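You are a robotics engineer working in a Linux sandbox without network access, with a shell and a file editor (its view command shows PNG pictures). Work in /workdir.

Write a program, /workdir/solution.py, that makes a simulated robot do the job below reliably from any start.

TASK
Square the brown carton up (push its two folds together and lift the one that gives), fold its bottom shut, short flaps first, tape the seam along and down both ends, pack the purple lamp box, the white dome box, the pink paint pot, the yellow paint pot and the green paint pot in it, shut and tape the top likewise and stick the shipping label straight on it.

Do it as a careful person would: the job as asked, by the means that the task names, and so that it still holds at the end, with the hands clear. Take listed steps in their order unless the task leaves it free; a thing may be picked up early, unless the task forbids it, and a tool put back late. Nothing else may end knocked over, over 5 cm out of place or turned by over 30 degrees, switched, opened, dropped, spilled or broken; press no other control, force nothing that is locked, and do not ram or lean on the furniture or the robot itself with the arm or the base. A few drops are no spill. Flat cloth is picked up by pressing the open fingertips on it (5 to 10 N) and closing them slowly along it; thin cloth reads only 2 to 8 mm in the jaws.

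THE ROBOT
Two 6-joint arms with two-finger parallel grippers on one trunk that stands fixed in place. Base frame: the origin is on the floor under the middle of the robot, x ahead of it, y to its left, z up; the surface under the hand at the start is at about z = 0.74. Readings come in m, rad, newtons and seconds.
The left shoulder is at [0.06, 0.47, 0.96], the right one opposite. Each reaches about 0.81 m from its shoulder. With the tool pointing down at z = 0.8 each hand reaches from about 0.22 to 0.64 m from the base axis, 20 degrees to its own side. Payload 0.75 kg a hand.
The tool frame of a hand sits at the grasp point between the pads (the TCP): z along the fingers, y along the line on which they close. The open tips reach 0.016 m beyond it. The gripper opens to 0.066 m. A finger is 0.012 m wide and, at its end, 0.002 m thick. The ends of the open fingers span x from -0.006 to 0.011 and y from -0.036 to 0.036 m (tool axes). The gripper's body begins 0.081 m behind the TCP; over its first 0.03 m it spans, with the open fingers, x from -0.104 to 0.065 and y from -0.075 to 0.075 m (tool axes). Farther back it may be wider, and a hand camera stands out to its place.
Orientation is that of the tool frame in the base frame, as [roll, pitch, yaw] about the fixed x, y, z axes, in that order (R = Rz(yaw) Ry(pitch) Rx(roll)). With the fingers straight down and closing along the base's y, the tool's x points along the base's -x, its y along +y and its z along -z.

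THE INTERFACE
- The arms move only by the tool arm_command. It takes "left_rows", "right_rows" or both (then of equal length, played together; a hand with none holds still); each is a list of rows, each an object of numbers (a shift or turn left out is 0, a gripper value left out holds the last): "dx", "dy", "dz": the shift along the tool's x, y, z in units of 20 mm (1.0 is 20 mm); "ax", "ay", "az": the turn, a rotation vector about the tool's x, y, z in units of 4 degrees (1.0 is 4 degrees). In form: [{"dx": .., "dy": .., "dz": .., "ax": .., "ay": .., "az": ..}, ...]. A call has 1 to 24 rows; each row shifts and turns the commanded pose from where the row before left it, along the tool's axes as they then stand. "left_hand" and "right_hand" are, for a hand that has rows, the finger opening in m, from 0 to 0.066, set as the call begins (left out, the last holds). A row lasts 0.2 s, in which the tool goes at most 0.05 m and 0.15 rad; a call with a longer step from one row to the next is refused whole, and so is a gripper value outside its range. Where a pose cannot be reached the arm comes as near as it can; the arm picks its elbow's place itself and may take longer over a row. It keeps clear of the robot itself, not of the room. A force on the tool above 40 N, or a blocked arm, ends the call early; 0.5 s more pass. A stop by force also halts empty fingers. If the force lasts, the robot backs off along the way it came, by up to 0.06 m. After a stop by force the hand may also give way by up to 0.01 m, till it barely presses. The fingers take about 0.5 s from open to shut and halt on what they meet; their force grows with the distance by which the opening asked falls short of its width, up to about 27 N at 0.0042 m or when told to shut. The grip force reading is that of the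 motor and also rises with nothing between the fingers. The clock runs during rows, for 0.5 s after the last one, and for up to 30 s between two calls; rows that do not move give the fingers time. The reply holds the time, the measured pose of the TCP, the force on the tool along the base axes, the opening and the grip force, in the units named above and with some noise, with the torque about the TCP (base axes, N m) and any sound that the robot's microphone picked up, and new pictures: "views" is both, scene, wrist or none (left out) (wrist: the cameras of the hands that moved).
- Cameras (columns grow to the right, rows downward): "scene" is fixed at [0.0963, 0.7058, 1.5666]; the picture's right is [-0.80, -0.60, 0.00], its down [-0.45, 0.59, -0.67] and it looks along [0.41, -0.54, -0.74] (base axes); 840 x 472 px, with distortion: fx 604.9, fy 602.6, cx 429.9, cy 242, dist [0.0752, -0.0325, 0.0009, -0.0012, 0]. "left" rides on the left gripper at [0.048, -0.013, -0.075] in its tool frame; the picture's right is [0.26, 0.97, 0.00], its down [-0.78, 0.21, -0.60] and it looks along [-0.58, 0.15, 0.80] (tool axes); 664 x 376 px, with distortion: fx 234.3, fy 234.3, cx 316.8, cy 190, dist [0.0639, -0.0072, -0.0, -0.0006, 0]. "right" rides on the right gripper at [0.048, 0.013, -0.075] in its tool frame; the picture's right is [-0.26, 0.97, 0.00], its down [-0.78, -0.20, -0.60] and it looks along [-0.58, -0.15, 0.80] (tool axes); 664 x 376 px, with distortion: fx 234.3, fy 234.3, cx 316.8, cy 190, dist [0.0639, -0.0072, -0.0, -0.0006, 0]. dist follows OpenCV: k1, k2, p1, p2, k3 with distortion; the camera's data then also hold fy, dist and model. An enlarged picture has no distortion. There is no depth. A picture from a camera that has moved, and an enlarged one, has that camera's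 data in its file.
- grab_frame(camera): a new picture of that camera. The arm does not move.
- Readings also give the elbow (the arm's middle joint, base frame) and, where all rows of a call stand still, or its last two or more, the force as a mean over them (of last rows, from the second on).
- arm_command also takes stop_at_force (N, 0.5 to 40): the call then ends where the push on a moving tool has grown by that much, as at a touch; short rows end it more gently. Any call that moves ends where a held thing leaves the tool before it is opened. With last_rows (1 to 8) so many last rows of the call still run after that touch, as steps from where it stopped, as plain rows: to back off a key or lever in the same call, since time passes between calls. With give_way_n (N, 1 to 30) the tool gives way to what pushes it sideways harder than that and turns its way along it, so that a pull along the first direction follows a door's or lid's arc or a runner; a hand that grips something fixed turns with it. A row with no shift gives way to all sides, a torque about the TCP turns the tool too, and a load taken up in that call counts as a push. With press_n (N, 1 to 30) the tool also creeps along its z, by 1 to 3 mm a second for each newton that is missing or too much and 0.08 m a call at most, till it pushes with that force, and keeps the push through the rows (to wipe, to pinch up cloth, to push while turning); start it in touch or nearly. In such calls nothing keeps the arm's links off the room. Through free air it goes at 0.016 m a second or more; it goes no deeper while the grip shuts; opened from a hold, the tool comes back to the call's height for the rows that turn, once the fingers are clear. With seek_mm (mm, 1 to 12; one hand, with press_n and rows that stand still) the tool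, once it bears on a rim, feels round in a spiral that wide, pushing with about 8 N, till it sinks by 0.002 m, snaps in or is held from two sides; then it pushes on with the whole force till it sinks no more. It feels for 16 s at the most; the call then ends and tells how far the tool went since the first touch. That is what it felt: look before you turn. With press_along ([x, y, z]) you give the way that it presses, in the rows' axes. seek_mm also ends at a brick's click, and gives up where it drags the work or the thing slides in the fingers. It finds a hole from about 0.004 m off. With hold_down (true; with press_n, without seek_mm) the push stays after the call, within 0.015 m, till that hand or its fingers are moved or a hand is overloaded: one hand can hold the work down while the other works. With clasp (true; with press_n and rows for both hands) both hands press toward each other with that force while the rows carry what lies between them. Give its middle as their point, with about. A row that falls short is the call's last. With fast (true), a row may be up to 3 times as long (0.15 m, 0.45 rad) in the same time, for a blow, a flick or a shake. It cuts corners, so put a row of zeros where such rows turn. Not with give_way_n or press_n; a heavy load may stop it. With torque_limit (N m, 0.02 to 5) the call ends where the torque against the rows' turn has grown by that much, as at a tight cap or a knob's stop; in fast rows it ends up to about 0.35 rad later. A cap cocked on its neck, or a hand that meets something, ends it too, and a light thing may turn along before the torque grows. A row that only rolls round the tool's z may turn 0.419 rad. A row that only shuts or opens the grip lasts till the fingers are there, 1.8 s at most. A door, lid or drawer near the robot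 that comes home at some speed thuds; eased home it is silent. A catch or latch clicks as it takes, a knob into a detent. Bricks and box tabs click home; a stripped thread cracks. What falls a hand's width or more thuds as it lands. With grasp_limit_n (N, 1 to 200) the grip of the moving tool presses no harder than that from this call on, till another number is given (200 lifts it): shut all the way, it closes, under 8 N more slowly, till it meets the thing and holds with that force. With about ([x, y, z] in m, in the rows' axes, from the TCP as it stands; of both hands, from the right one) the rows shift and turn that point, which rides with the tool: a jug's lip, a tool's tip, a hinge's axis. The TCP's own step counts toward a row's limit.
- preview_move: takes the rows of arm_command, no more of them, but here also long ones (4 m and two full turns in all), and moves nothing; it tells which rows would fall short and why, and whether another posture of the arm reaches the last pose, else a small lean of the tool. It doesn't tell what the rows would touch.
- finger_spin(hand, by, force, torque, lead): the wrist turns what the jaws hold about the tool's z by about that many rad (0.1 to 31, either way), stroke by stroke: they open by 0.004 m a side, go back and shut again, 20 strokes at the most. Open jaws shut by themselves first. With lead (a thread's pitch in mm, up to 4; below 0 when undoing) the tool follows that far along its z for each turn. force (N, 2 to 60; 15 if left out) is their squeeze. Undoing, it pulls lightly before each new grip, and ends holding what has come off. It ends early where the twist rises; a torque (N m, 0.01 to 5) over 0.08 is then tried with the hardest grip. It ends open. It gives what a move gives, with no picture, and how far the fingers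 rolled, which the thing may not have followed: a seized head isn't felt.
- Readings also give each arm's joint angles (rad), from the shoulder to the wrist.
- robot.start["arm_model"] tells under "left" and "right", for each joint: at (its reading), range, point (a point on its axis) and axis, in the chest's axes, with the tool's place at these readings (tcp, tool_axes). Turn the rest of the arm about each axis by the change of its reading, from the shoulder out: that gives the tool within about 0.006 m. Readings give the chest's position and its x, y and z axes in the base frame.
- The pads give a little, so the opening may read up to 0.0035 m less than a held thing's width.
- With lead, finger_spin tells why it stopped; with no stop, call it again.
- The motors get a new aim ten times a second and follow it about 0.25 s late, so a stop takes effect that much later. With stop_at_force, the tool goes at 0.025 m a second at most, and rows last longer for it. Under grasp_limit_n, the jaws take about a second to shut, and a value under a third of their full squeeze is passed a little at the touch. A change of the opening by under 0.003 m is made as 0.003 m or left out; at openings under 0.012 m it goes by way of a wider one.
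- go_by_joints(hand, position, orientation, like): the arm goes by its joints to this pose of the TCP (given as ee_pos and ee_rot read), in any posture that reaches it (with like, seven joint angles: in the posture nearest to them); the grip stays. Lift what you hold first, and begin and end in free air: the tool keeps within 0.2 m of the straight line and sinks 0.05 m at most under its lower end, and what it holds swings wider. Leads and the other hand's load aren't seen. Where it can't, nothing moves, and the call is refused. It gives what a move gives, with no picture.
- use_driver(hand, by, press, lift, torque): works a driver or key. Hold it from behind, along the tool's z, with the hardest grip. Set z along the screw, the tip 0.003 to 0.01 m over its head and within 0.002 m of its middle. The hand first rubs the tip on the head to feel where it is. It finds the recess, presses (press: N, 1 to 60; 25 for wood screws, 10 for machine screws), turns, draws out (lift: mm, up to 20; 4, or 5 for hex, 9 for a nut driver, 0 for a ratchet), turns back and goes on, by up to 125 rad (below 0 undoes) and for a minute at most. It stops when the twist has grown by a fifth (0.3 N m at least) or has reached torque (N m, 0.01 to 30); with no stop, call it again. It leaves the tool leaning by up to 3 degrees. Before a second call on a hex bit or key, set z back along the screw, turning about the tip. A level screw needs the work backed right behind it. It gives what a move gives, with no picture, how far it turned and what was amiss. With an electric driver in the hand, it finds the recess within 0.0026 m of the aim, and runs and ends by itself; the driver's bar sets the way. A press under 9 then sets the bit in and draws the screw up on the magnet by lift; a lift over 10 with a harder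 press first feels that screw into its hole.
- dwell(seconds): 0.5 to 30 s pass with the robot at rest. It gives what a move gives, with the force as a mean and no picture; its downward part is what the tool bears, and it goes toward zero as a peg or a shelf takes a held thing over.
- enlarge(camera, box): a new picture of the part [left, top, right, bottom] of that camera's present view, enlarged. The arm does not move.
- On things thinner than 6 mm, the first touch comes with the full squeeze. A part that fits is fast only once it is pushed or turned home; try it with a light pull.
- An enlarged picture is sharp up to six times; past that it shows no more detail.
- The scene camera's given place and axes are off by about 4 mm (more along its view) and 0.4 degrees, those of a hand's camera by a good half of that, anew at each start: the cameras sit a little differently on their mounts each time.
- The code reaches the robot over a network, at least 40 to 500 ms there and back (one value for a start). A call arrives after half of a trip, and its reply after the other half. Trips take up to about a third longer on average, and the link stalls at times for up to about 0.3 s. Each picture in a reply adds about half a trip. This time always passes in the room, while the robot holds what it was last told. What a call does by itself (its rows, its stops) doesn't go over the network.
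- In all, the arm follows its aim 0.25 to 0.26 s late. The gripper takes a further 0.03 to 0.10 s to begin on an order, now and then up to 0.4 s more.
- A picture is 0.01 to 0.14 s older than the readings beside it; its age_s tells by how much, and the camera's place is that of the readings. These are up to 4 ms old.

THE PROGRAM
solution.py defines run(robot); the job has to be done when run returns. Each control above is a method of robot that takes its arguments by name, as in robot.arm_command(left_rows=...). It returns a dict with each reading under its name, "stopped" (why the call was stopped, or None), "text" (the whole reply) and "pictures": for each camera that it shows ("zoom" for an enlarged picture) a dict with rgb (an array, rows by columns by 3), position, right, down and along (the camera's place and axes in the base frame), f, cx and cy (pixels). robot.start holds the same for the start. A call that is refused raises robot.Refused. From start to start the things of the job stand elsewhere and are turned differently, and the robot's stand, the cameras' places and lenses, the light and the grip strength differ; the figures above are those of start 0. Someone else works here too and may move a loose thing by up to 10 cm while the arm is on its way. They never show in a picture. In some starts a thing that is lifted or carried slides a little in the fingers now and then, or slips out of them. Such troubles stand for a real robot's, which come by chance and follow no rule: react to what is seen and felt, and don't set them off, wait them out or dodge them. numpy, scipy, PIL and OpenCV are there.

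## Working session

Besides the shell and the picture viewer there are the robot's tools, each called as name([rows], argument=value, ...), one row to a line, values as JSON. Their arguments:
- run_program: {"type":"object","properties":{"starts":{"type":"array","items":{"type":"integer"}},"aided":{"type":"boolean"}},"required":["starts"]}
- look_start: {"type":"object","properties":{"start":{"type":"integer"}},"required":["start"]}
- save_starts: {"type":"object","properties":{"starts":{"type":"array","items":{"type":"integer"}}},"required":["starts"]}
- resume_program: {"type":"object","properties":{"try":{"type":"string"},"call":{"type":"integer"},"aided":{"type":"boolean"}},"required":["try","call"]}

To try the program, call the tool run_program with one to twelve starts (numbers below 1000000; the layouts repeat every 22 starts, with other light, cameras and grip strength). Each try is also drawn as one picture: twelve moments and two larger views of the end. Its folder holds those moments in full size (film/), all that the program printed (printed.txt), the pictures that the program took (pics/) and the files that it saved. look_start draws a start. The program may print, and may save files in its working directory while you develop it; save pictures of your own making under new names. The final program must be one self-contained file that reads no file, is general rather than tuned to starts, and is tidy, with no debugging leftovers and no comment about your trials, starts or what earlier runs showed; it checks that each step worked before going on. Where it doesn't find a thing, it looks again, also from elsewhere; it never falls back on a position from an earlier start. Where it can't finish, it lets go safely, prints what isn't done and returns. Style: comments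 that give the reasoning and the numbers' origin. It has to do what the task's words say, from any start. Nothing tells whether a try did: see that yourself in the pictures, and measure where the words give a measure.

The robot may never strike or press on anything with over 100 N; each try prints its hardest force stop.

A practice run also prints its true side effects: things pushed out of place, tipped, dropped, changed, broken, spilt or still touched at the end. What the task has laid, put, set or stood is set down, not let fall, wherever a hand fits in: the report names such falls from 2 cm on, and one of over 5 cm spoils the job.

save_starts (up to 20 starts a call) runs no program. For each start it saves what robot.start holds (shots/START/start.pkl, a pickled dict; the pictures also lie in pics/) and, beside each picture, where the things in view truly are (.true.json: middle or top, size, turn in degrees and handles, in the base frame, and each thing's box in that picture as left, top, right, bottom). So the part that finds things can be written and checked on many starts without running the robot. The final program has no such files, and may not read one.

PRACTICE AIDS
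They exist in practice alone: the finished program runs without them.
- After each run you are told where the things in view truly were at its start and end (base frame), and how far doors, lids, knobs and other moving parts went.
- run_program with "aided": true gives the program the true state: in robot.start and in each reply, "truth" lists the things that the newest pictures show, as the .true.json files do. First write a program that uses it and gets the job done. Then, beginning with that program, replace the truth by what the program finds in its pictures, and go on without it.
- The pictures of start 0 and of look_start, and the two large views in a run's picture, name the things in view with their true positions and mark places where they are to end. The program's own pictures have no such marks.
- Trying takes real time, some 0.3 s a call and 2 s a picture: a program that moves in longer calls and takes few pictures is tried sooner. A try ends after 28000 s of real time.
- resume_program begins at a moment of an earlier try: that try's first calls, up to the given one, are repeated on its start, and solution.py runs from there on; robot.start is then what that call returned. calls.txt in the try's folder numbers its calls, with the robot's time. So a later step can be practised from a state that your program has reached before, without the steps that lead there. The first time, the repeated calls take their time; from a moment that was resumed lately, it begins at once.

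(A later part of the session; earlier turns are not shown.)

run_program(starts=[22,24,29,30,31,32,34,35], aided=true)

```text
start 22: the program ran to its end; ended at 1357 s after 518 calls; force stops 0; side effects: parcel gun is still touched; picture: runs/084_start22/film.png
truly, at the start (base frame, m): brown carton middle [0.455, 0.058, 0.742], turned -84.0 degrees; purple lamp box middle [0.366, -0.296, 0.756], turned -73.0 degrees; brown carton inside top [0.41, 0.053, 0.828], turned -84.0 degrees; white dome box middle [0.5, -0.526, 0.76], turned 24.0 degrees; pink paint pot middle [0.328, 0.239, 0.76], turned -178.0 degrees; yellow paint pot middle [0.508, 0.505, 0.76], turned -12.0 degrees; green paint pot middle [0.382, 0.376, 0.76], turned -149.0 degrees; shipping label middle [0.489, 0.288, 0.815], turned -83.0 degrees; label feeder middle [0.514, 0.292, 0.777], turned -83.0 degrees; brown carton left wall middle [0.451, 0.093, 0.749], turned to 2.0 degrees (shut 90.0, open 0.0); brown carton left bottom flap middle [0.362, 0.084, 0.749], turned to 0.0 degrees (shut 90.0, open 0.0); brown carton left top flap middle [0.54, 0.102, 0.749], turned to 0.0 degrees (shut 90.0, open 0.0); brown carton front bottom flap middle [0.361, 0.048, 0.742], turned to 0.0 degrees (shut 90.0, open 0.0); brown carton front top flap middle [0.548, 0.068, 0.742], turned to 0.0 degrees (shut 90.0, open 0.0); brown carton back bottom flap middle [0.379, -0.121, 0.752], turned to 0.0 degrees (shut 90.0, open 0.0); brown carton back wall middle [0.472, -0.111, 0.752], turned to 178.0 degrees (shut 90.0, open 0.0)
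truly, at the end (base frame, m): brown carton middle [0.468, 0.071, 0.792], turned -46.0 degrees; green paint pot middle [0.381, -0.049, 0.766], turned 84.0 degrees; shipping label middle [0.489, 0.288, 0.815], turned -83.0 degrees; red tape gun middle [0.255, 0.174, 1.032], turned -51.0 degrees; brown carton left top flap middle [0.354, 0.066, 0.835], turned to 95.6 degrees (shut 90.0, open 0.0); brown carton left wall middle [0.323, 0.096, 0.792], turned to 87.7 degrees (shut 90.0, open 0.0); brown carton front top flap middle [0.437, 0.041, 0.843], turned to 90.4 degrees (shut 90.0, open 0.0); brown carton back top flap middle [0.379, -0.024, 0.843], turned to 90.3 degrees (shut 90.0, open 0.0); brown carton back wall middle [0.348, -0.054, 0.792], turned to 92.3 degrees (shut 90.0, open 0.0); brown carton right top flap middle [0.462, -0.049, 0.836], turned to 93.6 degrees (shut 90.0, open 0.0); brown carton back bottom flap middle [0.379, -0.024, 0.742], turned to 90.0 degrees (shut 90.0, open 0.0); label feeder middle [0.514, 0.292, 0.777], turned -83.0 degrees; brown carton right bottom flap middle [0.462, -0.049, 0.745], turned to 89.7 degrees (shut 90.0, open 0.0)
truly, parts that move: brown carton left wall turns from 90 (shut) to 0 (open) degrees: 2 at the start, 2 to 93.9 on the way, 87.7 at the end; brown carton left bottom flap turns from 90 (shut) to 0 (open) degrees: 0 at the start, 0 to 152.4 on the way, 89.7 at the end; brown carton left top flap turns from 90 (shut) to 0 (open) degrees: 0 at the start, 0 to 156.8 on the way, 95.6 at the end; brown carton front bottom flap turns from 90 (shut) to 0 (open) degrees: 0 at the start, 0 to 90.3 on the way, 90 at the end; brown carton front top flap turns from 90 (shut) to 0 (open) degrees: 0 at the start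, -72.4 to 90.4 on the way, 90.4 at the end; brown carton back bottom flap turns from 90 (shut) to 0 (open) degrees: 0 at the start, -2.4 to 90.3 on the way, 90 at the end; brown carton back wall turns from 90 (shut) to 0 (open) degrees: 178 at the start, 45 to 178 on the way, 92.3 at the end; brown carton back top flap turns from 90 (shut) to 0 (open) degrees: 0 at the start, -73.5 to 90.4 on the way, 90.3 at the end
Trouble: a fingertip missed its fold.
Trouble: the tape was not cut.
EXC dv.Trouble: a move was stopped (stopped in row 8 (right hand): the arm was blocked; the commanded pose is now the measured one)

start 24: the program ran to its end; ended at 929 s after 396 calls; force stops 0; side effects: none; picture: runs/084_start24/film.png
truly, at the start (base frame, m): brown carton middle [0.37, 0.013, 0.742], turned -81.0 degrees; purple lamp box middle [0.306, -0.344, 0.756], turned -106.0 degrees; brown carton inside top [0.325, 0.006, 0.828], turned -81.0 degrees; white dome box middle [0.304, -0.583, 0.76], turned -85.0 degrees; pink paint pot middle [0.445, 0.306, 0.76], turned 92.0 degrees; yellow paint pot middle [0.284, 0.485, 0.76], turned -89.0 degrees; green paint pot middle [0.377, 0.206, 0.76], turned -167.0 degrees; shipping label middle [0.587, 0.2, 0.815], turned -65.0 degrees; brown carton back bottom flap middle [0.304, -0.17, 0.752], turned to 0.0 degrees (shut 90.0, open 0.0); brown carton back wall middle [0.397, -0.155, 0.752], turned to 178.0 degrees (shut 90.0, open 0.0); brown carton left top flap middle [0.453, 0.062, 0.749], turned to 0.0 degrees (shut 90.0, open 0.0); brown carton front bottom flap middle [0.277, -0.002, 0.742], turned to 0.0 degrees (shut 90.0, open 0.0); brown carton left wall middle [0.364, 0.048, 0.749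], turned to 2.0 degrees (shut 90.0, open 0.0); brown carton left bottom flap middle [0.275, 0.033, 0.749], turned to 0.0 degrees (shut 90.0, open 0.0); label feeder middle [0.61, 0.211, 0.777], turned -65.0 degrees; brown carton back top flap middle [0.489, -0.139, 0.752], turned to 0.0 degrees (shut 90.0, open 0.0)
truly, at the end (base frame, m): brown carton middle [0.317, -0.075, 0.876], turned -47.0 degrees; purple lamp box middle [0.286, -0.382, 0.756], turned -90.0 degrees; brown carton inside top [0.38, -0.015, 0.921], turned -47.0 degrees; white dome box middle [0.304, -0.583, 0.76], turned -85.0 degrees; pink paint pot middle [0.445, 0.306, 0.76], turned 92.0 degrees; yellow paint pot middle [0.284, 0.485, 0.76], turned -89.0 degrees; green paint pot middle [0.315, 0.346, 0.76], turned -157.0 degrees; shipping label middle [0.587, 0.2, 0.815], turned -65.0 degrees; red tape gun middle [0.519, -0.342, 0.769], turned -5.0 degrees; brown carton right top flap middle [0.466, -0.106, 0.787], turned to -0.0 degrees (shut 90.0, open 0.0); brown carton right bottom flap middle [0.437, -0.074, 0.921], turned to 92.7 degrees (shut 90.0, open 0.0); brown carton front top flap middle [0.317, -0.075, 0.783], turned to 0.3 degrees (shut 90.0, open 0.0); brown carton front bottom flap middle [0.342, -0.051, 0.953], turned to 53.5 degrees (shut 90.0, open 0.0); brown carton back bottom flap middle [0.422, 0.016, 0.953], turned to 53.5 degrees (shut 90.0, open 0.0); brown carton back wall middle [0.447, 0.04, 0.876], turned to 92.3 degrees (shut 90.0, open 0.0); brown carton back top flap middle [0.447, 0.039, 0.783], turned to 1.5 degrees (shut 90.0, open 0.0)
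truly, parts that move: brown carton back bottom flap turns from 90 (shut) to 0 (open) degrees: 0 at the start, -2.4 to 90.4 on the way, 53.5 at the end; brown carton back wall turns from 90 (shut) to 0 (open) degrees: 178 at the start, 45 to 178 on the way, 92.3 at the end; brown carton left top flap turns from 90 (shut) to 0 (open) degrees: 0 at the start, 0 to 0 on the way, -0 at the end; brown carton front bottom flap turns from 90 (shut) to 0 (open) degrees: 0 at the start, 0 to 90.4 on the way, 53.5 at the end; brown carton left wall turns from 90 (shut) to 0 (open) degrees: 2 at the start, 2 to 94.2 on the way, 87.7 at the end; brown carton left bottom flap turns from 90 (shut) to 0 (open) degrees: 0 at the start, 0 to 153.2 on the way, 93.2 at the end; brown carton back top flap turns from 90 (shut) to 0 (open) degrees: 0 at the start, 0 to 1.5 on the way, 1.5 at the end; brown carton front top flap turns from 90 (shut) to 0 (open) degrees: 0 at the start, -0.3 to 1.4 on the way, 0.3 at the end
Trouble: a move was stopped (stopped in row 4 (right hand): the held thing left the tool; the commanded pose is now the measured one).
Trouble: the tape does not take.
Trouble: the tape does not take.
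Trouble: the tape does not take.
Trouble: the tape does not take.
Trouble: the tape does not take.
EXC dv.Trouble: the tape does not take

start 29: the program ran to its end; ended at 920 s after 285 calls; force stops 0; side effects: none; picture: runs/084_start29/film.png
truly, at the start (base frame, m): brown carton middle [0.461, 0.158, 0.742], turned -98.0 degrees; purple lamp box middle [0.368, -0.209, 0.756], turned -107.0 degrees; brown carton inside top [0.417, 0.163, 0.828], turned -98.0 degrees; white dome box middle [0.335, -0.335, 0.76], turned 59.0 degrees; pink paint pot middle [0.381, 0.58, 0.76], turned -53.0 degrees; yellow paint pot middle [0.391, 0.397, 0.76], turned -41.0 degrees; green paint pot middle [0.443, 0.497, 0.76], turned -16.0 degrees; shipping label middle [0.56, 0.453, 0.815], turned -62.0 degrees; brown carton back bottom flap middle [0.346, 0.001, 0.752], turned to 0.0 degrees (shut 90.0, open 0.0); brown carton right bottom flap middle [0.345, -0.034, 0.745], turned to -0.0 degrees (shut 90.0, open 0.0); brown carton back wall middle [0.439, -0.011, 0.752], turned to 178.0 degrees (shut 90.0, open 0.0); brown carton front bottom flap middle [0.368, 0.17, 0.742], turned to 0.0 degrees (shut 90.0, open 0.0); brown carton right wall middle [0.434, -0.046, 0.745], turned to 2.0 degrees (shut 90.0, open 0.0); brown carton left bottom flap middle [0.377, 0.204, 0.749], turned to 0.0 degrees (shut 90.0, open 0.0); brown carton left wall middle [0.466, 0.192, 0.749], turned to 2.0 degrees (shut 90.0, open 0.0); brown carton back top flap middle [0.532, -0.023, 0.752], turned to 0.0 degrees (shut 90.0, open 0.0)
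truly, at the end (base frame, m): brown carton middle [0.559, 0.045, 0.793], turned -64.0 degrees; purple lamp box middle [0.425, -0.392, 0.756], turned -119.0 degrees; brown carton inside top [0.481, 0.008, 0.748], turned -64.0 degrees; white dome box middle [0.335, -0.335, 0.76], turned 59.0 degrees; pink paint pot middle [0.381, 0.58, 0.76], turned -53.0 degrees; yellow paint pot middle [0.391, 0.397, 0.76], turned -41.0 degrees; green paint pot middle [0.443, 0.497, 0.76], turned -16.0 degrees; shipping label middle [0.56, 0.453, 0.815], turned -62.0 degrees; brown carton left top flap middle [0.43, 0.113, 0.882], turned to 1.5 degrees (shut 90.0, open 0.0); label feeder middle [0.583, 0.465, 0.777], turned -62.0 degrees; brown carton left wall middle [0.429, 0.114, 0.793], turned to 87.7 degrees (shut 90.0, open 0.0)
truly, parts that move: brown carton back bottom flap turns from 90 (shut) to 0 (open) degrees: 0 at the start, -2.4 to 90.3 on the way, 89.9 at the end; brown carton right bottom flap turns from 90 (shut) to 0 (open) degrees: -0 at the start, -0 to 153 on the way, 91.4 at the end; brown carton back wall turns from 90 (shut) to 0 (open) degrees: 178 at the start, 45 to 178 on the way, 92.3 at the end; brown carton front bottom flap turns from 90 (shut) to 0 (open) degrees: 0 at the start, 0 to 90.4 on the way, 90.1 at the end; brown carton right wall turns from 90 (shut) to 0 (open) degrees: 2 at the start, 2 to 135 on the way, 87.7 at the end; brown carton left bottom flap turns from 90 (shut) to 0 (open) degrees: 0 at the start, 0 to 152.6 on the way, 89.9 at the end; brown carton left wall turns from 90 (shut) to 0 (open) degrees: 2 at the start, 2 to 135 on the way, 87.7 at the end; brown carton back top flap turns from 90 (shut) to 0 (open) degrees: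 0 at the start, -72.5 to 1.2 on the way, -41.5 at the end
Trouble: a flap does not give.
Trouble: neither hand can move the lamp.
Trouble: neither hand can move the lamp.
Trouble: neither hand can move the lamp.
Trouble: neither hand can move the lamp.
Trouble: neither hand can move the lamp.
EXC dv.Trouble: neither hand can move the lamp

start 30: the program ran to its end; ended at 1379 s after 519 calls; force stops 2, the hardest at 50 N; side effects: none; picture: runs/084_start30/film.png
truly, at the start (base frame, m): brown carton middle [0.397, 0.065, 0.742], turned -82.0 degrees; purple lamp box middle [0.325, -0.292, 0.756], turned 105.0 degrees; brown carton inside top [0.353, 0.059, 0.828], turned -82.0 degrees; white dome box middle [0.457, -0.517, 0.76], turned -38.0 degrees; pink paint pot middle [0.429, 0.338, 0.76], turned -90.0 degrees; yellow paint pot middle [0.478, 0.42, 0.76], turned -90.0 degrees; green paint pot middle [0.34, 0.27, 0.76], turned 149.0 degrees; shipping label middle [0.545, 0.238, 0.815], turned -84.0 degrees; label feeder middle [0.571, 0.241, 0.777], turned -84.0 degrees; brown carton back bottom flap middle [0.327, -0.116, 0.752], turned to 0.0 degrees (shut 90.0, open 0.0); brown carton back wall middle [0.42, -0.104, 0.752], turned to 178.0 degrees (shut 90.0, open 0.0); brown carton left wall middle [0.392, 0.1, 0.749], turned to 2.0 degrees (shut 90.0, open 0.0); brown carton left top flap middle [0.481, 0.112, 0.749], turned to 0.0 degrees (shut 90.0, open 0.0); brown carton front bottom flap middle [0.304, 0.052, 0.742], turned to 0.0 degrees (shut 90.0, open 0.0); brown carton front top flap middle [0.49, 0.077, 0.742], turned to 0.0 degrees (shut 90.0, open 0.0); brown carton left bottom flap middle [0.303, 0.087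, 0.749], turned to 0.0 degrees (shut 90.0, open 0.0)
truly, at the end (base frame, m): brown carton middle [0.52, 0.184, 0.793], turned -39.0 degrees; purple lamp box middle [0.506, 0.118, 0.762], turned -127.0 degrees; brown carton inside top [0.465, 0.116, 0.748], turned -39.0 degrees; white dome box middle [0.488, 0.173, 0.766], turned -39.0 degrees; pink paint pot middle [0.458, 0.129, 0.765], turned -90.0 degrees; yellow paint pot middle [0.42, 0.099, 0.766], turned 102.0 degrees; green paint pot middle [0.455, 0.054, 0.766], turned -158.0 degrees; shipping label middle [0.551, 0.246, 0.817], turned -87.0 degrees; brown carton back top flap middle [0.418, 0.047, 0.886], turned to 4.4 degrees (shut 90.0, open 0.0); brown carton front top flap middle [0.525, 0.19, 0.886], turned to -11.5 degrees (shut 90.0, open 0.0); brown carton left top flap middle [0.406, 0.165, 0.849], turned to 76.5 degrees (shut 90.0, open 0.0); label feeder middle [0.573, 0.244, 0.777], turned -84.0 degrees; brown carton right top flap middle [0.528, 0.063, 0.837], turned to 92.9 degrees (shut 90.0, open 0.0); brown carton back wall middle [0.416, 0.045, 0.792], turned to 92.3 degrees (shut 90.0, open 0.0); brown carton left wall middle [0.373, 0.191, 0.792], turned to 87.7 degrees (shut 90.0, open 0.0); brown carton back bottom flap middle [0.443, 0.078, 0.742], turned to 89.9 degrees (shut 90.0, open 0.0)
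truly, parts that move: brown carton back bottom flap turns from 90 (shut) to 0 (open) degrees: 0 at the start, -2.4 to 90.4 on the way, 89.9 at the end; brown carton back wall turns from 90 (shut) to 0 (open) degrees: 178 at the start, 45 to 178 on the way, 92.3 at the end; brown carton left wall turns from 90 (shut) to 0 (open) degrees: 2 at the start, 2 to 135 on the way, 87.7 at the end; brown carton left top flap turns from 90 (shut) to 0 (open) degrees: 0 at the start, 0 to 126.5 on the way, 76.5 at the end; brown carton front bottom flap turns from 90 (shut) to 0 (open) degrees: 0 at the start, 0 to 90.4 on the way, 89.9 at the end; brown carton front top flap turns from 90 (shut) to 0 (open) degrees: 0 at the start, -74.5 to 1.4 on the way, -11.5 at the end; brown carton left bottom flap turns from 90 (shut) to 0 (open) degrees: 0 at the start, 0 to 152.8 on the way, 89.7 at the end; brown carton back top flap turns from 90 (shut) to 0 (open) degrees: 0 at the start, -70.6 to 21.7 on the way, 4.4 at the end
Trouble: a move was stopped (stopped in row 5 (right hand): the force on the tool passed its limit at 40 N (the readings are from after the stop); the commanded pose is now the measured one).
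Trouble: the lamp was moved.
Trouble: a move was stopped (stopped in row 17 (left hand): the arm was blocked (hand on something outside); the commanded pose is now the measured one).
Trouble: the carton was moved.
Trouble: a move was stopped (stopped in row 15 (left hand): the arm was blocked; the commanded pose is now the measured one).
Trouble: a move was stopped (stopped in row 16 (left hand): the arm was blocked (hand on something outside); the commanded pose is now the measured one).
Trouble: a move was stopped (stopped in row 11 (right hand): the force on the tool passed its limit at 50 N (the readings are from after the stop); the commanded pose is now the measured one).
EXC dv.Trouble: a move was stopped (stopped in row 11 (right hand): the force on the tool passed its limit at 50 N (the readings are from after the stop); the commanded pose is now the measured one)

start 31: the program ran to its end; ended at 1549 s after 549 calls; force stops 0; side effects: none; picture: runs/084_start31/film.png
truly, at the start (base frame, m): brown carton middle [0.471, -0.027, 0.742], turned -85.0 degrees; purple lamp box middle [0.344, -0.387, 0.756], turned -90.0 degrees; brown carton inside top [0.426, -0.03, 0.828], turned -85.0 degrees; white dome box middle [0.392, -0.649, 0.76], turned -106.0 degrees; pink paint pot middle [0.347, 0.178, 0.76], turned 170.0 degrees; yellow paint pot middle [0.308, 0.322, 0.76], turned -103.0 degrees; green paint pot middle [0.52, 0.418, 0.76], turned -148.0 degrees; shipping label middle [0.5, 0.211, 0.815], turned -119.0 degrees; brown carton back bottom flap middle [0.391, -0.204, 0.752], turned to 0.0 degrees (shut 90.0, open 0.0); brown carton back wall middle [0.485, -0.196, 0.752], turned to 178.0 degrees (shut 90.0,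 open 0.0); brown carton front bottom flap middle [0.377, -0.034, 0.742], turned to 0.0 degrees (shut 90.0, open 0.0); brown carton left bottom flap middle [0.378, 0.001, 0.749], turned to 0.0 degrees (shut 90.0, open 0.0); brown carton back top flap middle [0.578, -0.188, 0.752], turned to 0.0 degrees (shut 90.0, open 0.0); brown carton left wall middle [0.468, 0.009, 0.749], turned to 2.0 degrees (shut 90.0, open 0.0); brown carton front top flap middle [0.564, -0.019, 0.742], turned to 0.0 degrees (shut 90.0, open 0.0); label feeder middle [0.523, 0.199, 0.777], turned -119.0 degrees
truly, at the end (base frame, m): brown carton middle [0.451, 0.062, 0.792], turned -44.0 degrees; shipping label middle [0.427, 0.023, 0.845], turned -135.0 degrees; red tape gun middle [0.541, -0.466, 0.769], turned 24.0 degrees; brown carton right top flap middle [0.448, -0.058, 0.837], turned to 93.2 degrees (shut 90.0, open 0.0); brown carton back top flap middle [0.365, -0.035, 0.843], turned to 89.8 degrees (shut 90.0, open 0.0)
truly, parts that move: brown carton back bottom flap turns from 90 (shut) to 0 (open) degrees: 0 at the start, -2.4 to 90.3 on the way, 90 at the end; brown carton back wall turns from 90 (shut) to 0 (open) degrees: 178 at the start, 45 to 178 on the way, 92.3 at the end; brown carton front bottom flap turns from 90 (shut) to 0 (open) degrees: 0 at the start, 0 to 90.4 on the way, 90 at the end; brown carton left bottom flap turns from 90 (shut) to 0 (open) degrees: 0 at the start, 0 to 152.6 on the way, 89.7 at the end; brown carton back top flap turns from 90 (shut) to 0 (open) degrees: 0 at the start, -70.6 to 90.4 on the way, 89.8 at the end; brown carton left wall turns from 90 (shut) to 0 (open) degrees: 2 at the start, 2 to 135 on the way, 87.7 at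 the end; brown carton front top flap turns from 90 (shut) to 0 (open) degrees: 0 at the start, -73.7 to 90.4 on the way, 90.3 at the end; brown carton left top flap turns from 90 (shut) to 0 (open) degrees: 0 at the start, 0 to 156.9 on the way, 95.7 at the end

start 32: the program ran to its end; ended at 733 s after 293 calls; force stops 0; side effects: parcel gun is still touched; picture: runs/084_start32/film.png
truly, at the start (base frame, m): purple lamp box middle [0.365, -0.36, 0.756], turned -86.0 degrees; brown carton inside top [0.435, 0.035, 0.828], turned -90.0 degrees; white dome box middle [0.378, -0.571, 0.76], turned 178.0 degrees; pink paint pot middle [0.357, 0.311, 0.76], turned 0.0 degrees; yellow paint pot middle [0.469, 0.304, 0.76], turned 65.0 degrees; green paint pot middle [0.479, 0.437, 0.76], turned 76.0 degrees; shipping label middle [0.555, 0.29, 0.815], turned -90.0 degrees; brown carton back bottom flap middle [0.386, -0.135, 0.752], turned to 0.0 degrees (shut 90.0, open 0.0); brown carton left bottom flap middle [0.39, 0.07, 0.749], turned to 0.0 degrees (shut 90.0, open 0.0); brown carton front bottom flap middle [0.386, 0.035, 0.742], turned to 0.0 degrees (shut 90.0, open 0.0); brown carton right bottom flap middle [0.39, -0.17, 0.745], turned to -0.0 degrees (shut 90.0, open 0.0); brown carton left wall middle [0.48, 0.07, 0.749], turned to 2.0 degrees (shut 90.0, open 0.0); brown carton back wall middle [0.48, -0.135, 0.752], turned to 178.0 degrees (shut 90.0, open 0.0); brown carton right wall middle [0.48, -0.17, 0.745], turned to 2.0 degrees (shut 90.0, open 0.0); brown carton left top flap middle [0.57, 0.07, 0.749], turned to 0.0 degrees (shut 90.0, open 0.0); label feeder middle [0.581, 0.29, 0.777], turned -90.0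 degrees
truly, at the end (base frame, m): brown carton middle [0.376, -0.068, 0.876], turned -47.0 degrees; purple lamp box middle [0.365, -0.36, 0.756], turned -86.0 degrees; brown carton inside top [0.44, -0.009, 0.921], turned -47.0 degrees; white dome box middle [0.378, -0.571, 0.76], turned 178.0 degrees; pink paint pot middle [0.357, 0.311, 0.76], turned 0.0 degrees; yellow paint pot middle [0.469, 0.304, 0.76], turned 65.0 degrees; green paint pot middle [0.479, 0.437, 0.76], turned 76.0 degrees; shipping label middle [0.555, 0.29, 0.815], turned -90.0 degrees; red tape gun middle [0.318, 0.179, 0.945], turned -46.0 degrees; brown carton left bottom flap middle [0.387, 0.045, 0.921], turned to 92.7 degrees (shut 90.0, open 0.0); brown carton left top flap middle [0.36, 0.077, 0.787], turned to 1.5 degrees (shut 90.0, open 0.0); brown carton back bottom flap middle [0.476, 0.016, 0.927], turned to 90.3 degrees (shut 90.0, open 0.0); brown carton front bottom flap middle [0.408, -0.039, 0.927], turned to 90.2 degrees (shut 90.0, open 0.0); brown carton back wall middle [0.508, 0.045, 0.876], turned to 92.2 degrees (shut 90.0, open 0.0); brown carton front top flap middle [0.377, -0.067, 0.783], turned to 1.4 degrees (shut 90.0, open 0.0); brown carton right bottom flap middle [0.497, -0.068, 0.921], turned to 93.2 degrees (shut 90.0, open 0.0)
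truly, parts that move: brown carton back bottom flap turns from 90 (shut) to 0 (open) degrees: 0 at the start, -2.4 to 90.4 on the way, 90.3 at the end; brown carton left bottom flap turns from 90 (shut) to 0 (open) degrees: 0 at the start, 0 to 152.6 on the way, 92.7 at the end; brown carton front bottom flap turns from 90 (shut) to 0 (open) degrees: 0 at the start, -1.5 to 90.4 on the way, 90.2 at the end; brown carton right bottom flap turns from 90 (shut) to 0 (open) degrees: -0 at the start, -0 to 153.2 on the way, 93.2 at the end; brown carton left wall turns from 90 (shut) to 0 (open) degrees: 2 at the start, 2 to 135 on the way, 87.8 at the end; brown carton back wall turns from 90 (shut) to 0 (open) degrees: 178 at the start, 45 to 178 on the way, 92.2 at the end; brown carton right wall turns from 90 (shut) to 0 (open) degrees: 2 at the start, 2 to 135 on the way, 87.8 at the end; brown carton left top flap turns from 90 (shut) to 0 (open) degrees: 0 at the start, 0 to 1.5 on the way, 1.5 at the end
/workdir/dev/dv.py:126: RuntimeWarning: Mean of empty slice.
  a,b=np.array(a),np.array(b); R=Rotation.align_vectors(b-b.mean(0),a-a.mean(0))[0].as_matrix()
  ret = ret.dtype.type(ret / rcount)
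Trouble: the right hand cannot reach [0.258 0.195 1.034].
Trouble: the gun hangs too low in the jaws.
Trouble: the tape does not take.
Trouble: a move was stopped (stopped in row 7 (right hand): the arm was blocked; the commanded pose is now the measured one).
EXC dv.Trouble: a move was stopped (stopped in row 7 (right hand): the arm was blocked; the commanded pose is now the measured one)

start 34: the program ran to its end; ended at 889 s after 391 calls; force stops 0; side effects: none; picture: runs/084_start34/film.png
truly, at the start (base frame, m): brown carton middle [0.405, -0.042, 0.742], turned -70.0 degrees; purple lamp box middle [0.317, -0.389, 0.756], turned -79.0 degrees; brown carton inside top [0.363, -0.057, 0.828], turned -70.0 degrees; white dome box middle [0.32, -0.551, 0.76], turned 140.0 degrees; pink paint pot middle [0.36, 0.164, 0.76], turned -6.0 degrees; yellow paint pot middle [0.49, 0.251, 0.76], turned -144.0 degrees; green paint pot middle [0.397, 0.368, 0.76], turned 7.0 degrees; shipping label middle [0.609, 0.191, 0.815], turned -82.0 degrees; brown carton back bottom flap middle [0.376, -0.234, 0.752], turned to 0.0 degrees (shut 90.0, open 0.0); brown carton back wall middle [0.464, -0.201, 0.752], turned to 178.0 degrees (shut 90.0, open 0.0); brown carton front bottom flap middle [0.317, -0.074, 0.742], turned to 0.0 degrees (shut 90.0, open 0.0); brown carton left bottom flap middle [0.309, -0.04, 0.749], turned to 0.0 degrees (shut 90.0, open 0.0); brown carton left wall middle [0.393, -0.009, 0.749], turned to 2.0 degrees (shut 90.0, open 0.0); brown carton back top flap middle [0.552, -0.169, 0.752], turned to 0.0 degrees (shut 90.0, open 0.0); brown carton front top flap middle [0.493, -0.01, 0.742], turned to 0.0 degrees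 (shut 90.0, open 0.0); brown carton left top flap middle [0.477, 0.022, 0.749], turned to 0.0 degrees (shut 90.0, open 0.0)
truly, at the end (base frame, m): brown carton middle [0.314, -0.067, 0.876], turned -48.0 degrees; purple lamp box middle [0.317, -0.389, 0.756], turned -79.0 degrees; white dome box middle [0.32, -0.551, 0.76], turned 140.0 degrees; pink paint pot middle [0.298, 0.304, 0.76], turned -3.0 degrees; yellow paint pot middle [0.514, 0.301, 0.76], turned -137.0 degrees; green paint pot middle [0.397, 0.368, 0.76], turned 7.0 degrees; shipping label middle [0.609, 0.191, 0.815], turned -82.0 degrees; red tape gun middle [0.584, -0.438, 0.769], turned 22.0 degrees; brown carton right wall middle [0.462, -0.101, 0.876], turned to 87.7 degrees (shut 90.0, open 0.0); brown carton right top flap middle [0.462, -0.101, 0.787], turned to 0.0 degrees (shut 90.0, open 0.0); brown carton left wall middle [0.298, 0.079, 0.876], turned to 87.7 degrees (shut 90.0, open 0.0); brown carton left bottom flap middle [0.326, 0.046, 0.921], turned to 92.9 degrees (shut 90.0, open 0.0); brown carton back bottom flap middle [0.421, 0.022, 0.953], turned to 53.5 degrees (shut 90.0, open 0.0); brown carton back wall middle [0.446, 0.045, 0.876], turned to 92.3 degrees (shut 90.0, open 0.0); leaflet middle [0.755, -0.118, 0.873], turned -93.0 degrees; brown carton right bottom flap middle [0.434, -0.068, 0.921], turned to 92.3 degrees (shut 90.0, open 0.0)
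truly, parts that move: brown carton back bottom flap turns from 90 (shut) to 0 (open) degrees: 0 at the start, -2.4 to 90.4 on the way, 53.5 at the end; brown carton back wall turns from 90 (shut) to 0 (open) degrees: 178 at the start, 45 to 178 on the way, 92.3 at the end; brown carton front bottom flap turns from 90 (shut) to 0 (open) degrees: 0 at the start, 0 to 90.4 on the way, 53.5 at the end; brown carton left bottom flap turns from 90 (shut) to 0 (open) degrees: 0 at the start, 0 to 152.8 on the way, 92.9 at the end; brown carton left wall turns from 90 (shut) to 0 (open) degrees: 2 at the start, 2 to 135 on the way, 87.7 at the end; brown carton back top flap turns from 90 (shut) to 0 (open) degrees: 0 at the start, 0 to 0.8 on the way, 0.8 at the end; brown carton front top flap turns from 90 (shut) to 0 (open) degrees: 0 at the start, -0.3 to 2.2 on the way, 1 at the end; brown carton left top flap turns from 90 (shut) to 0 (open) degrees: 0 at the start, 0 to 0 on the way, -0 at the end
/workdir/dev/dv.py:126: UserWarning: Optimal rotation is not uniquely or poorly defined for the given sets of vectors.
  a,b=np.array(a),np.array(b); R=Rotation.align_vectors(b-b.mean(0),a-a.mean(0))[0].as_matrix()
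Trouble: the tape does not take.
Trouble: the tape does not take.
Trouble: the tape does not take.
Trouble: the tape does not take.
Trouble: the tape does not take.
EXC dv.Trouble: the tape does not take

start 35: the program ran to its end; ended at 971 s after 328 calls; force stops 0; side effects: none; picture: runs/084_start35/film.png
truly, at the start (base frame, m): brown carton middle [0.43, 0.085, 0.742], turned -90.0 degrees; purple lamp box middle [0.315, -0.31, 0.756], turned -86.0 degrees; brown carton inside top [0.385, 0.085, 0.828], turned -90.0 degrees; white dome box middle [0.277, -0.445, 0.76], turned 58.0 degrees; pink paint pot middle [0.288, 0.419, 0.76], turned -83.0 degrees; yellow paint pot middle [0.449, 0.47, 0.76], turned 35.0 degrees; green paint pot middle [0.413, 0.392, 0.76], turned -105.0 degrees; shipping label middle [0.505, 0.34, 0.815], turned -90.0 degrees; brown carton back bottom flap middle [0.336, -0.085, 0.752], turned to 0.0 degrees (shut 90.0, open 0.0); brown carton back wall middle [0.43, -0.085, 0.752], turned to 178.0 degrees (shut 90.0, open 0.0); brown carton front bottom flap middle [0.336, 0.085, 0.742], turned to 0.0 degrees (shut 90.0, open 0.0); brown carton left bottom flap middle [0.34, 0.12, 0.749], turned to 0.0 degrees (shut 90.0, open 0.0); brown carton back top flap middle [0.524, -0.085, 0.752], turned to 0.0 degrees (shut 90.0, open 0.0); brown carton left wall middle [0.43, 0.12, 0.749], turned to 2.0 degrees (shut 90.0, open 0.0); brown carton front top flap middle [0.524, 0.085, 0.742], turned to 0.0 degrees (shut 90.0, open 0.0); brown carton left top flap middle [0.52, 0.12, 0.749], turned to 0.0 degrees (shut 90.0, open 0.0)
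truly, at the end (base frame, m): brown carton middle [0.325, -0.069, 0.876], turned -47.0 degrees; purple lamp box middle [0.315, -0.31, 0.756], turned -86.0 degrees; white dome box middle [0.277, -0.445, 0.76], turned 58.0 degrees; pink paint pot middle [0.288, 0.419, 0.76], turned -83.0 degrees; yellow paint pot middle [0.449, 0.47, 0.76], turned 35.0 degrees; green paint pot middle [0.413, 0.392, 0.76], turned -105.0 degrees; shipping label middle [0.505, 0.34, 0.815], turned -90.0 degrees; brown carton left bottom flap middle [0.337, 0.044, 0.921], turned to 92.8 degrees (shut 90.0, open 0.0); brown carton front bottom flap middle [0.351, -0.046, 0.953], turned to 53.5 degrees (shut 90.0, open 0.0); brown carton back bottom flap middle [0.432, 0.02, 0.953], turned to 53.5 degrees (shut 90.0, open 0.0); brown carton left wall middle [0.309, 0.077, 0.876], turned to 87.7 degrees (shut 90.0, open 0.0); red tape gun middle [0.501, -0.344, 0.769], turned -2.0 degrees; brown carton back wall middle [0.458, 0.043, 0.876], turned to 92.3 degrees (shut 90.0, open 0.0); brown carton right wall middle [0.474, -0.103, 0.876], turned to 87.7 degrees (shut 90.0, open 0.0); brown carton left top flap middle [0.309, 0.077, 0.787], turned to 0.0 degrees (shut 90.0, open 0.0); brown carton front top flap middle [0.326, -0.069, 0.783], turned to 1.1 degrees (shut 90.0, open 0.0)
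truly, parts that move: brown carton back bottom flap turns from 90 (shut) to 0 (open) degrees: 0 at the start, -2.4 to 90.4 on the way, 53.5 at the end; brown carton back wall turns from 90 (shut) to 0 (open) degrees: 178 at the start, 45 to 178 on the way, 92.3 at the end; brown carton front bottom flap turns from 90 (shut) to 0 (open) degrees: 0 at the start, 0 to 90.4 on the way, 53.5 at the end; brown carton left bottom flap turns from 90 (shut) to 0 (open) degrees: 0 at the start, 0 to 152.5 on the way, 92.8 at the end; brown carton back top flap turns from 90 (shut) to 0 (open) degrees: 0 at the start, 0 to 1.2 on the way, 1.1 at the end; brown carton left wall turns from 90 (shut) to 0 (open) degrees: 2 at the start, 2 to 135 on the way, 87.7 at the end; brown carton front top flap turns from 90 (shut) to 0 (open) degrees: 0 at the start, 0 to 1.2 on the way, 1.1 at the end; brown carton left top flap turns from 90 (shut) to 0 (open) degrees: 0 at the start, 0 to 0 on the way, 0 at the end
Trouble: the right hand cannot reach [0.439 0.006 0.769].
Trouble: the right hand cannot reach [0.216 0.162 1.062].
Trouble: the right hand cannot reach [0.225 0.153 1.074].
Trouble: the gun hangs too low in the jaws.
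Trouble: the right hand cannot reach [ 0.456 -0.097  1.12 ].
Trouble: the gun was moved.
EXC dv.Trouble: the gun was moved
```

```bash
cd /workdir && ls && wc -l src/*
```

```text
bak
dev
pics
runs
shots
solution.py
src
st
start0
v
     6 src/0_head.txt
   270 src/a_core.py
   231 src/b_rig.py
   130 src/c_carton.py
   148 src/d_calib.py
   220 src/e_plan.py
   209 src/f_see.py
   274 src/g_cell.py
   123 src/h_carry.py
   230 src/i_square.py
   172 src/j_turn.py
    75 src/k_flaps.py
   185 src/l_tape.py
    84 src/m_label.py
    84 src/p_job.py
  2441 total
```

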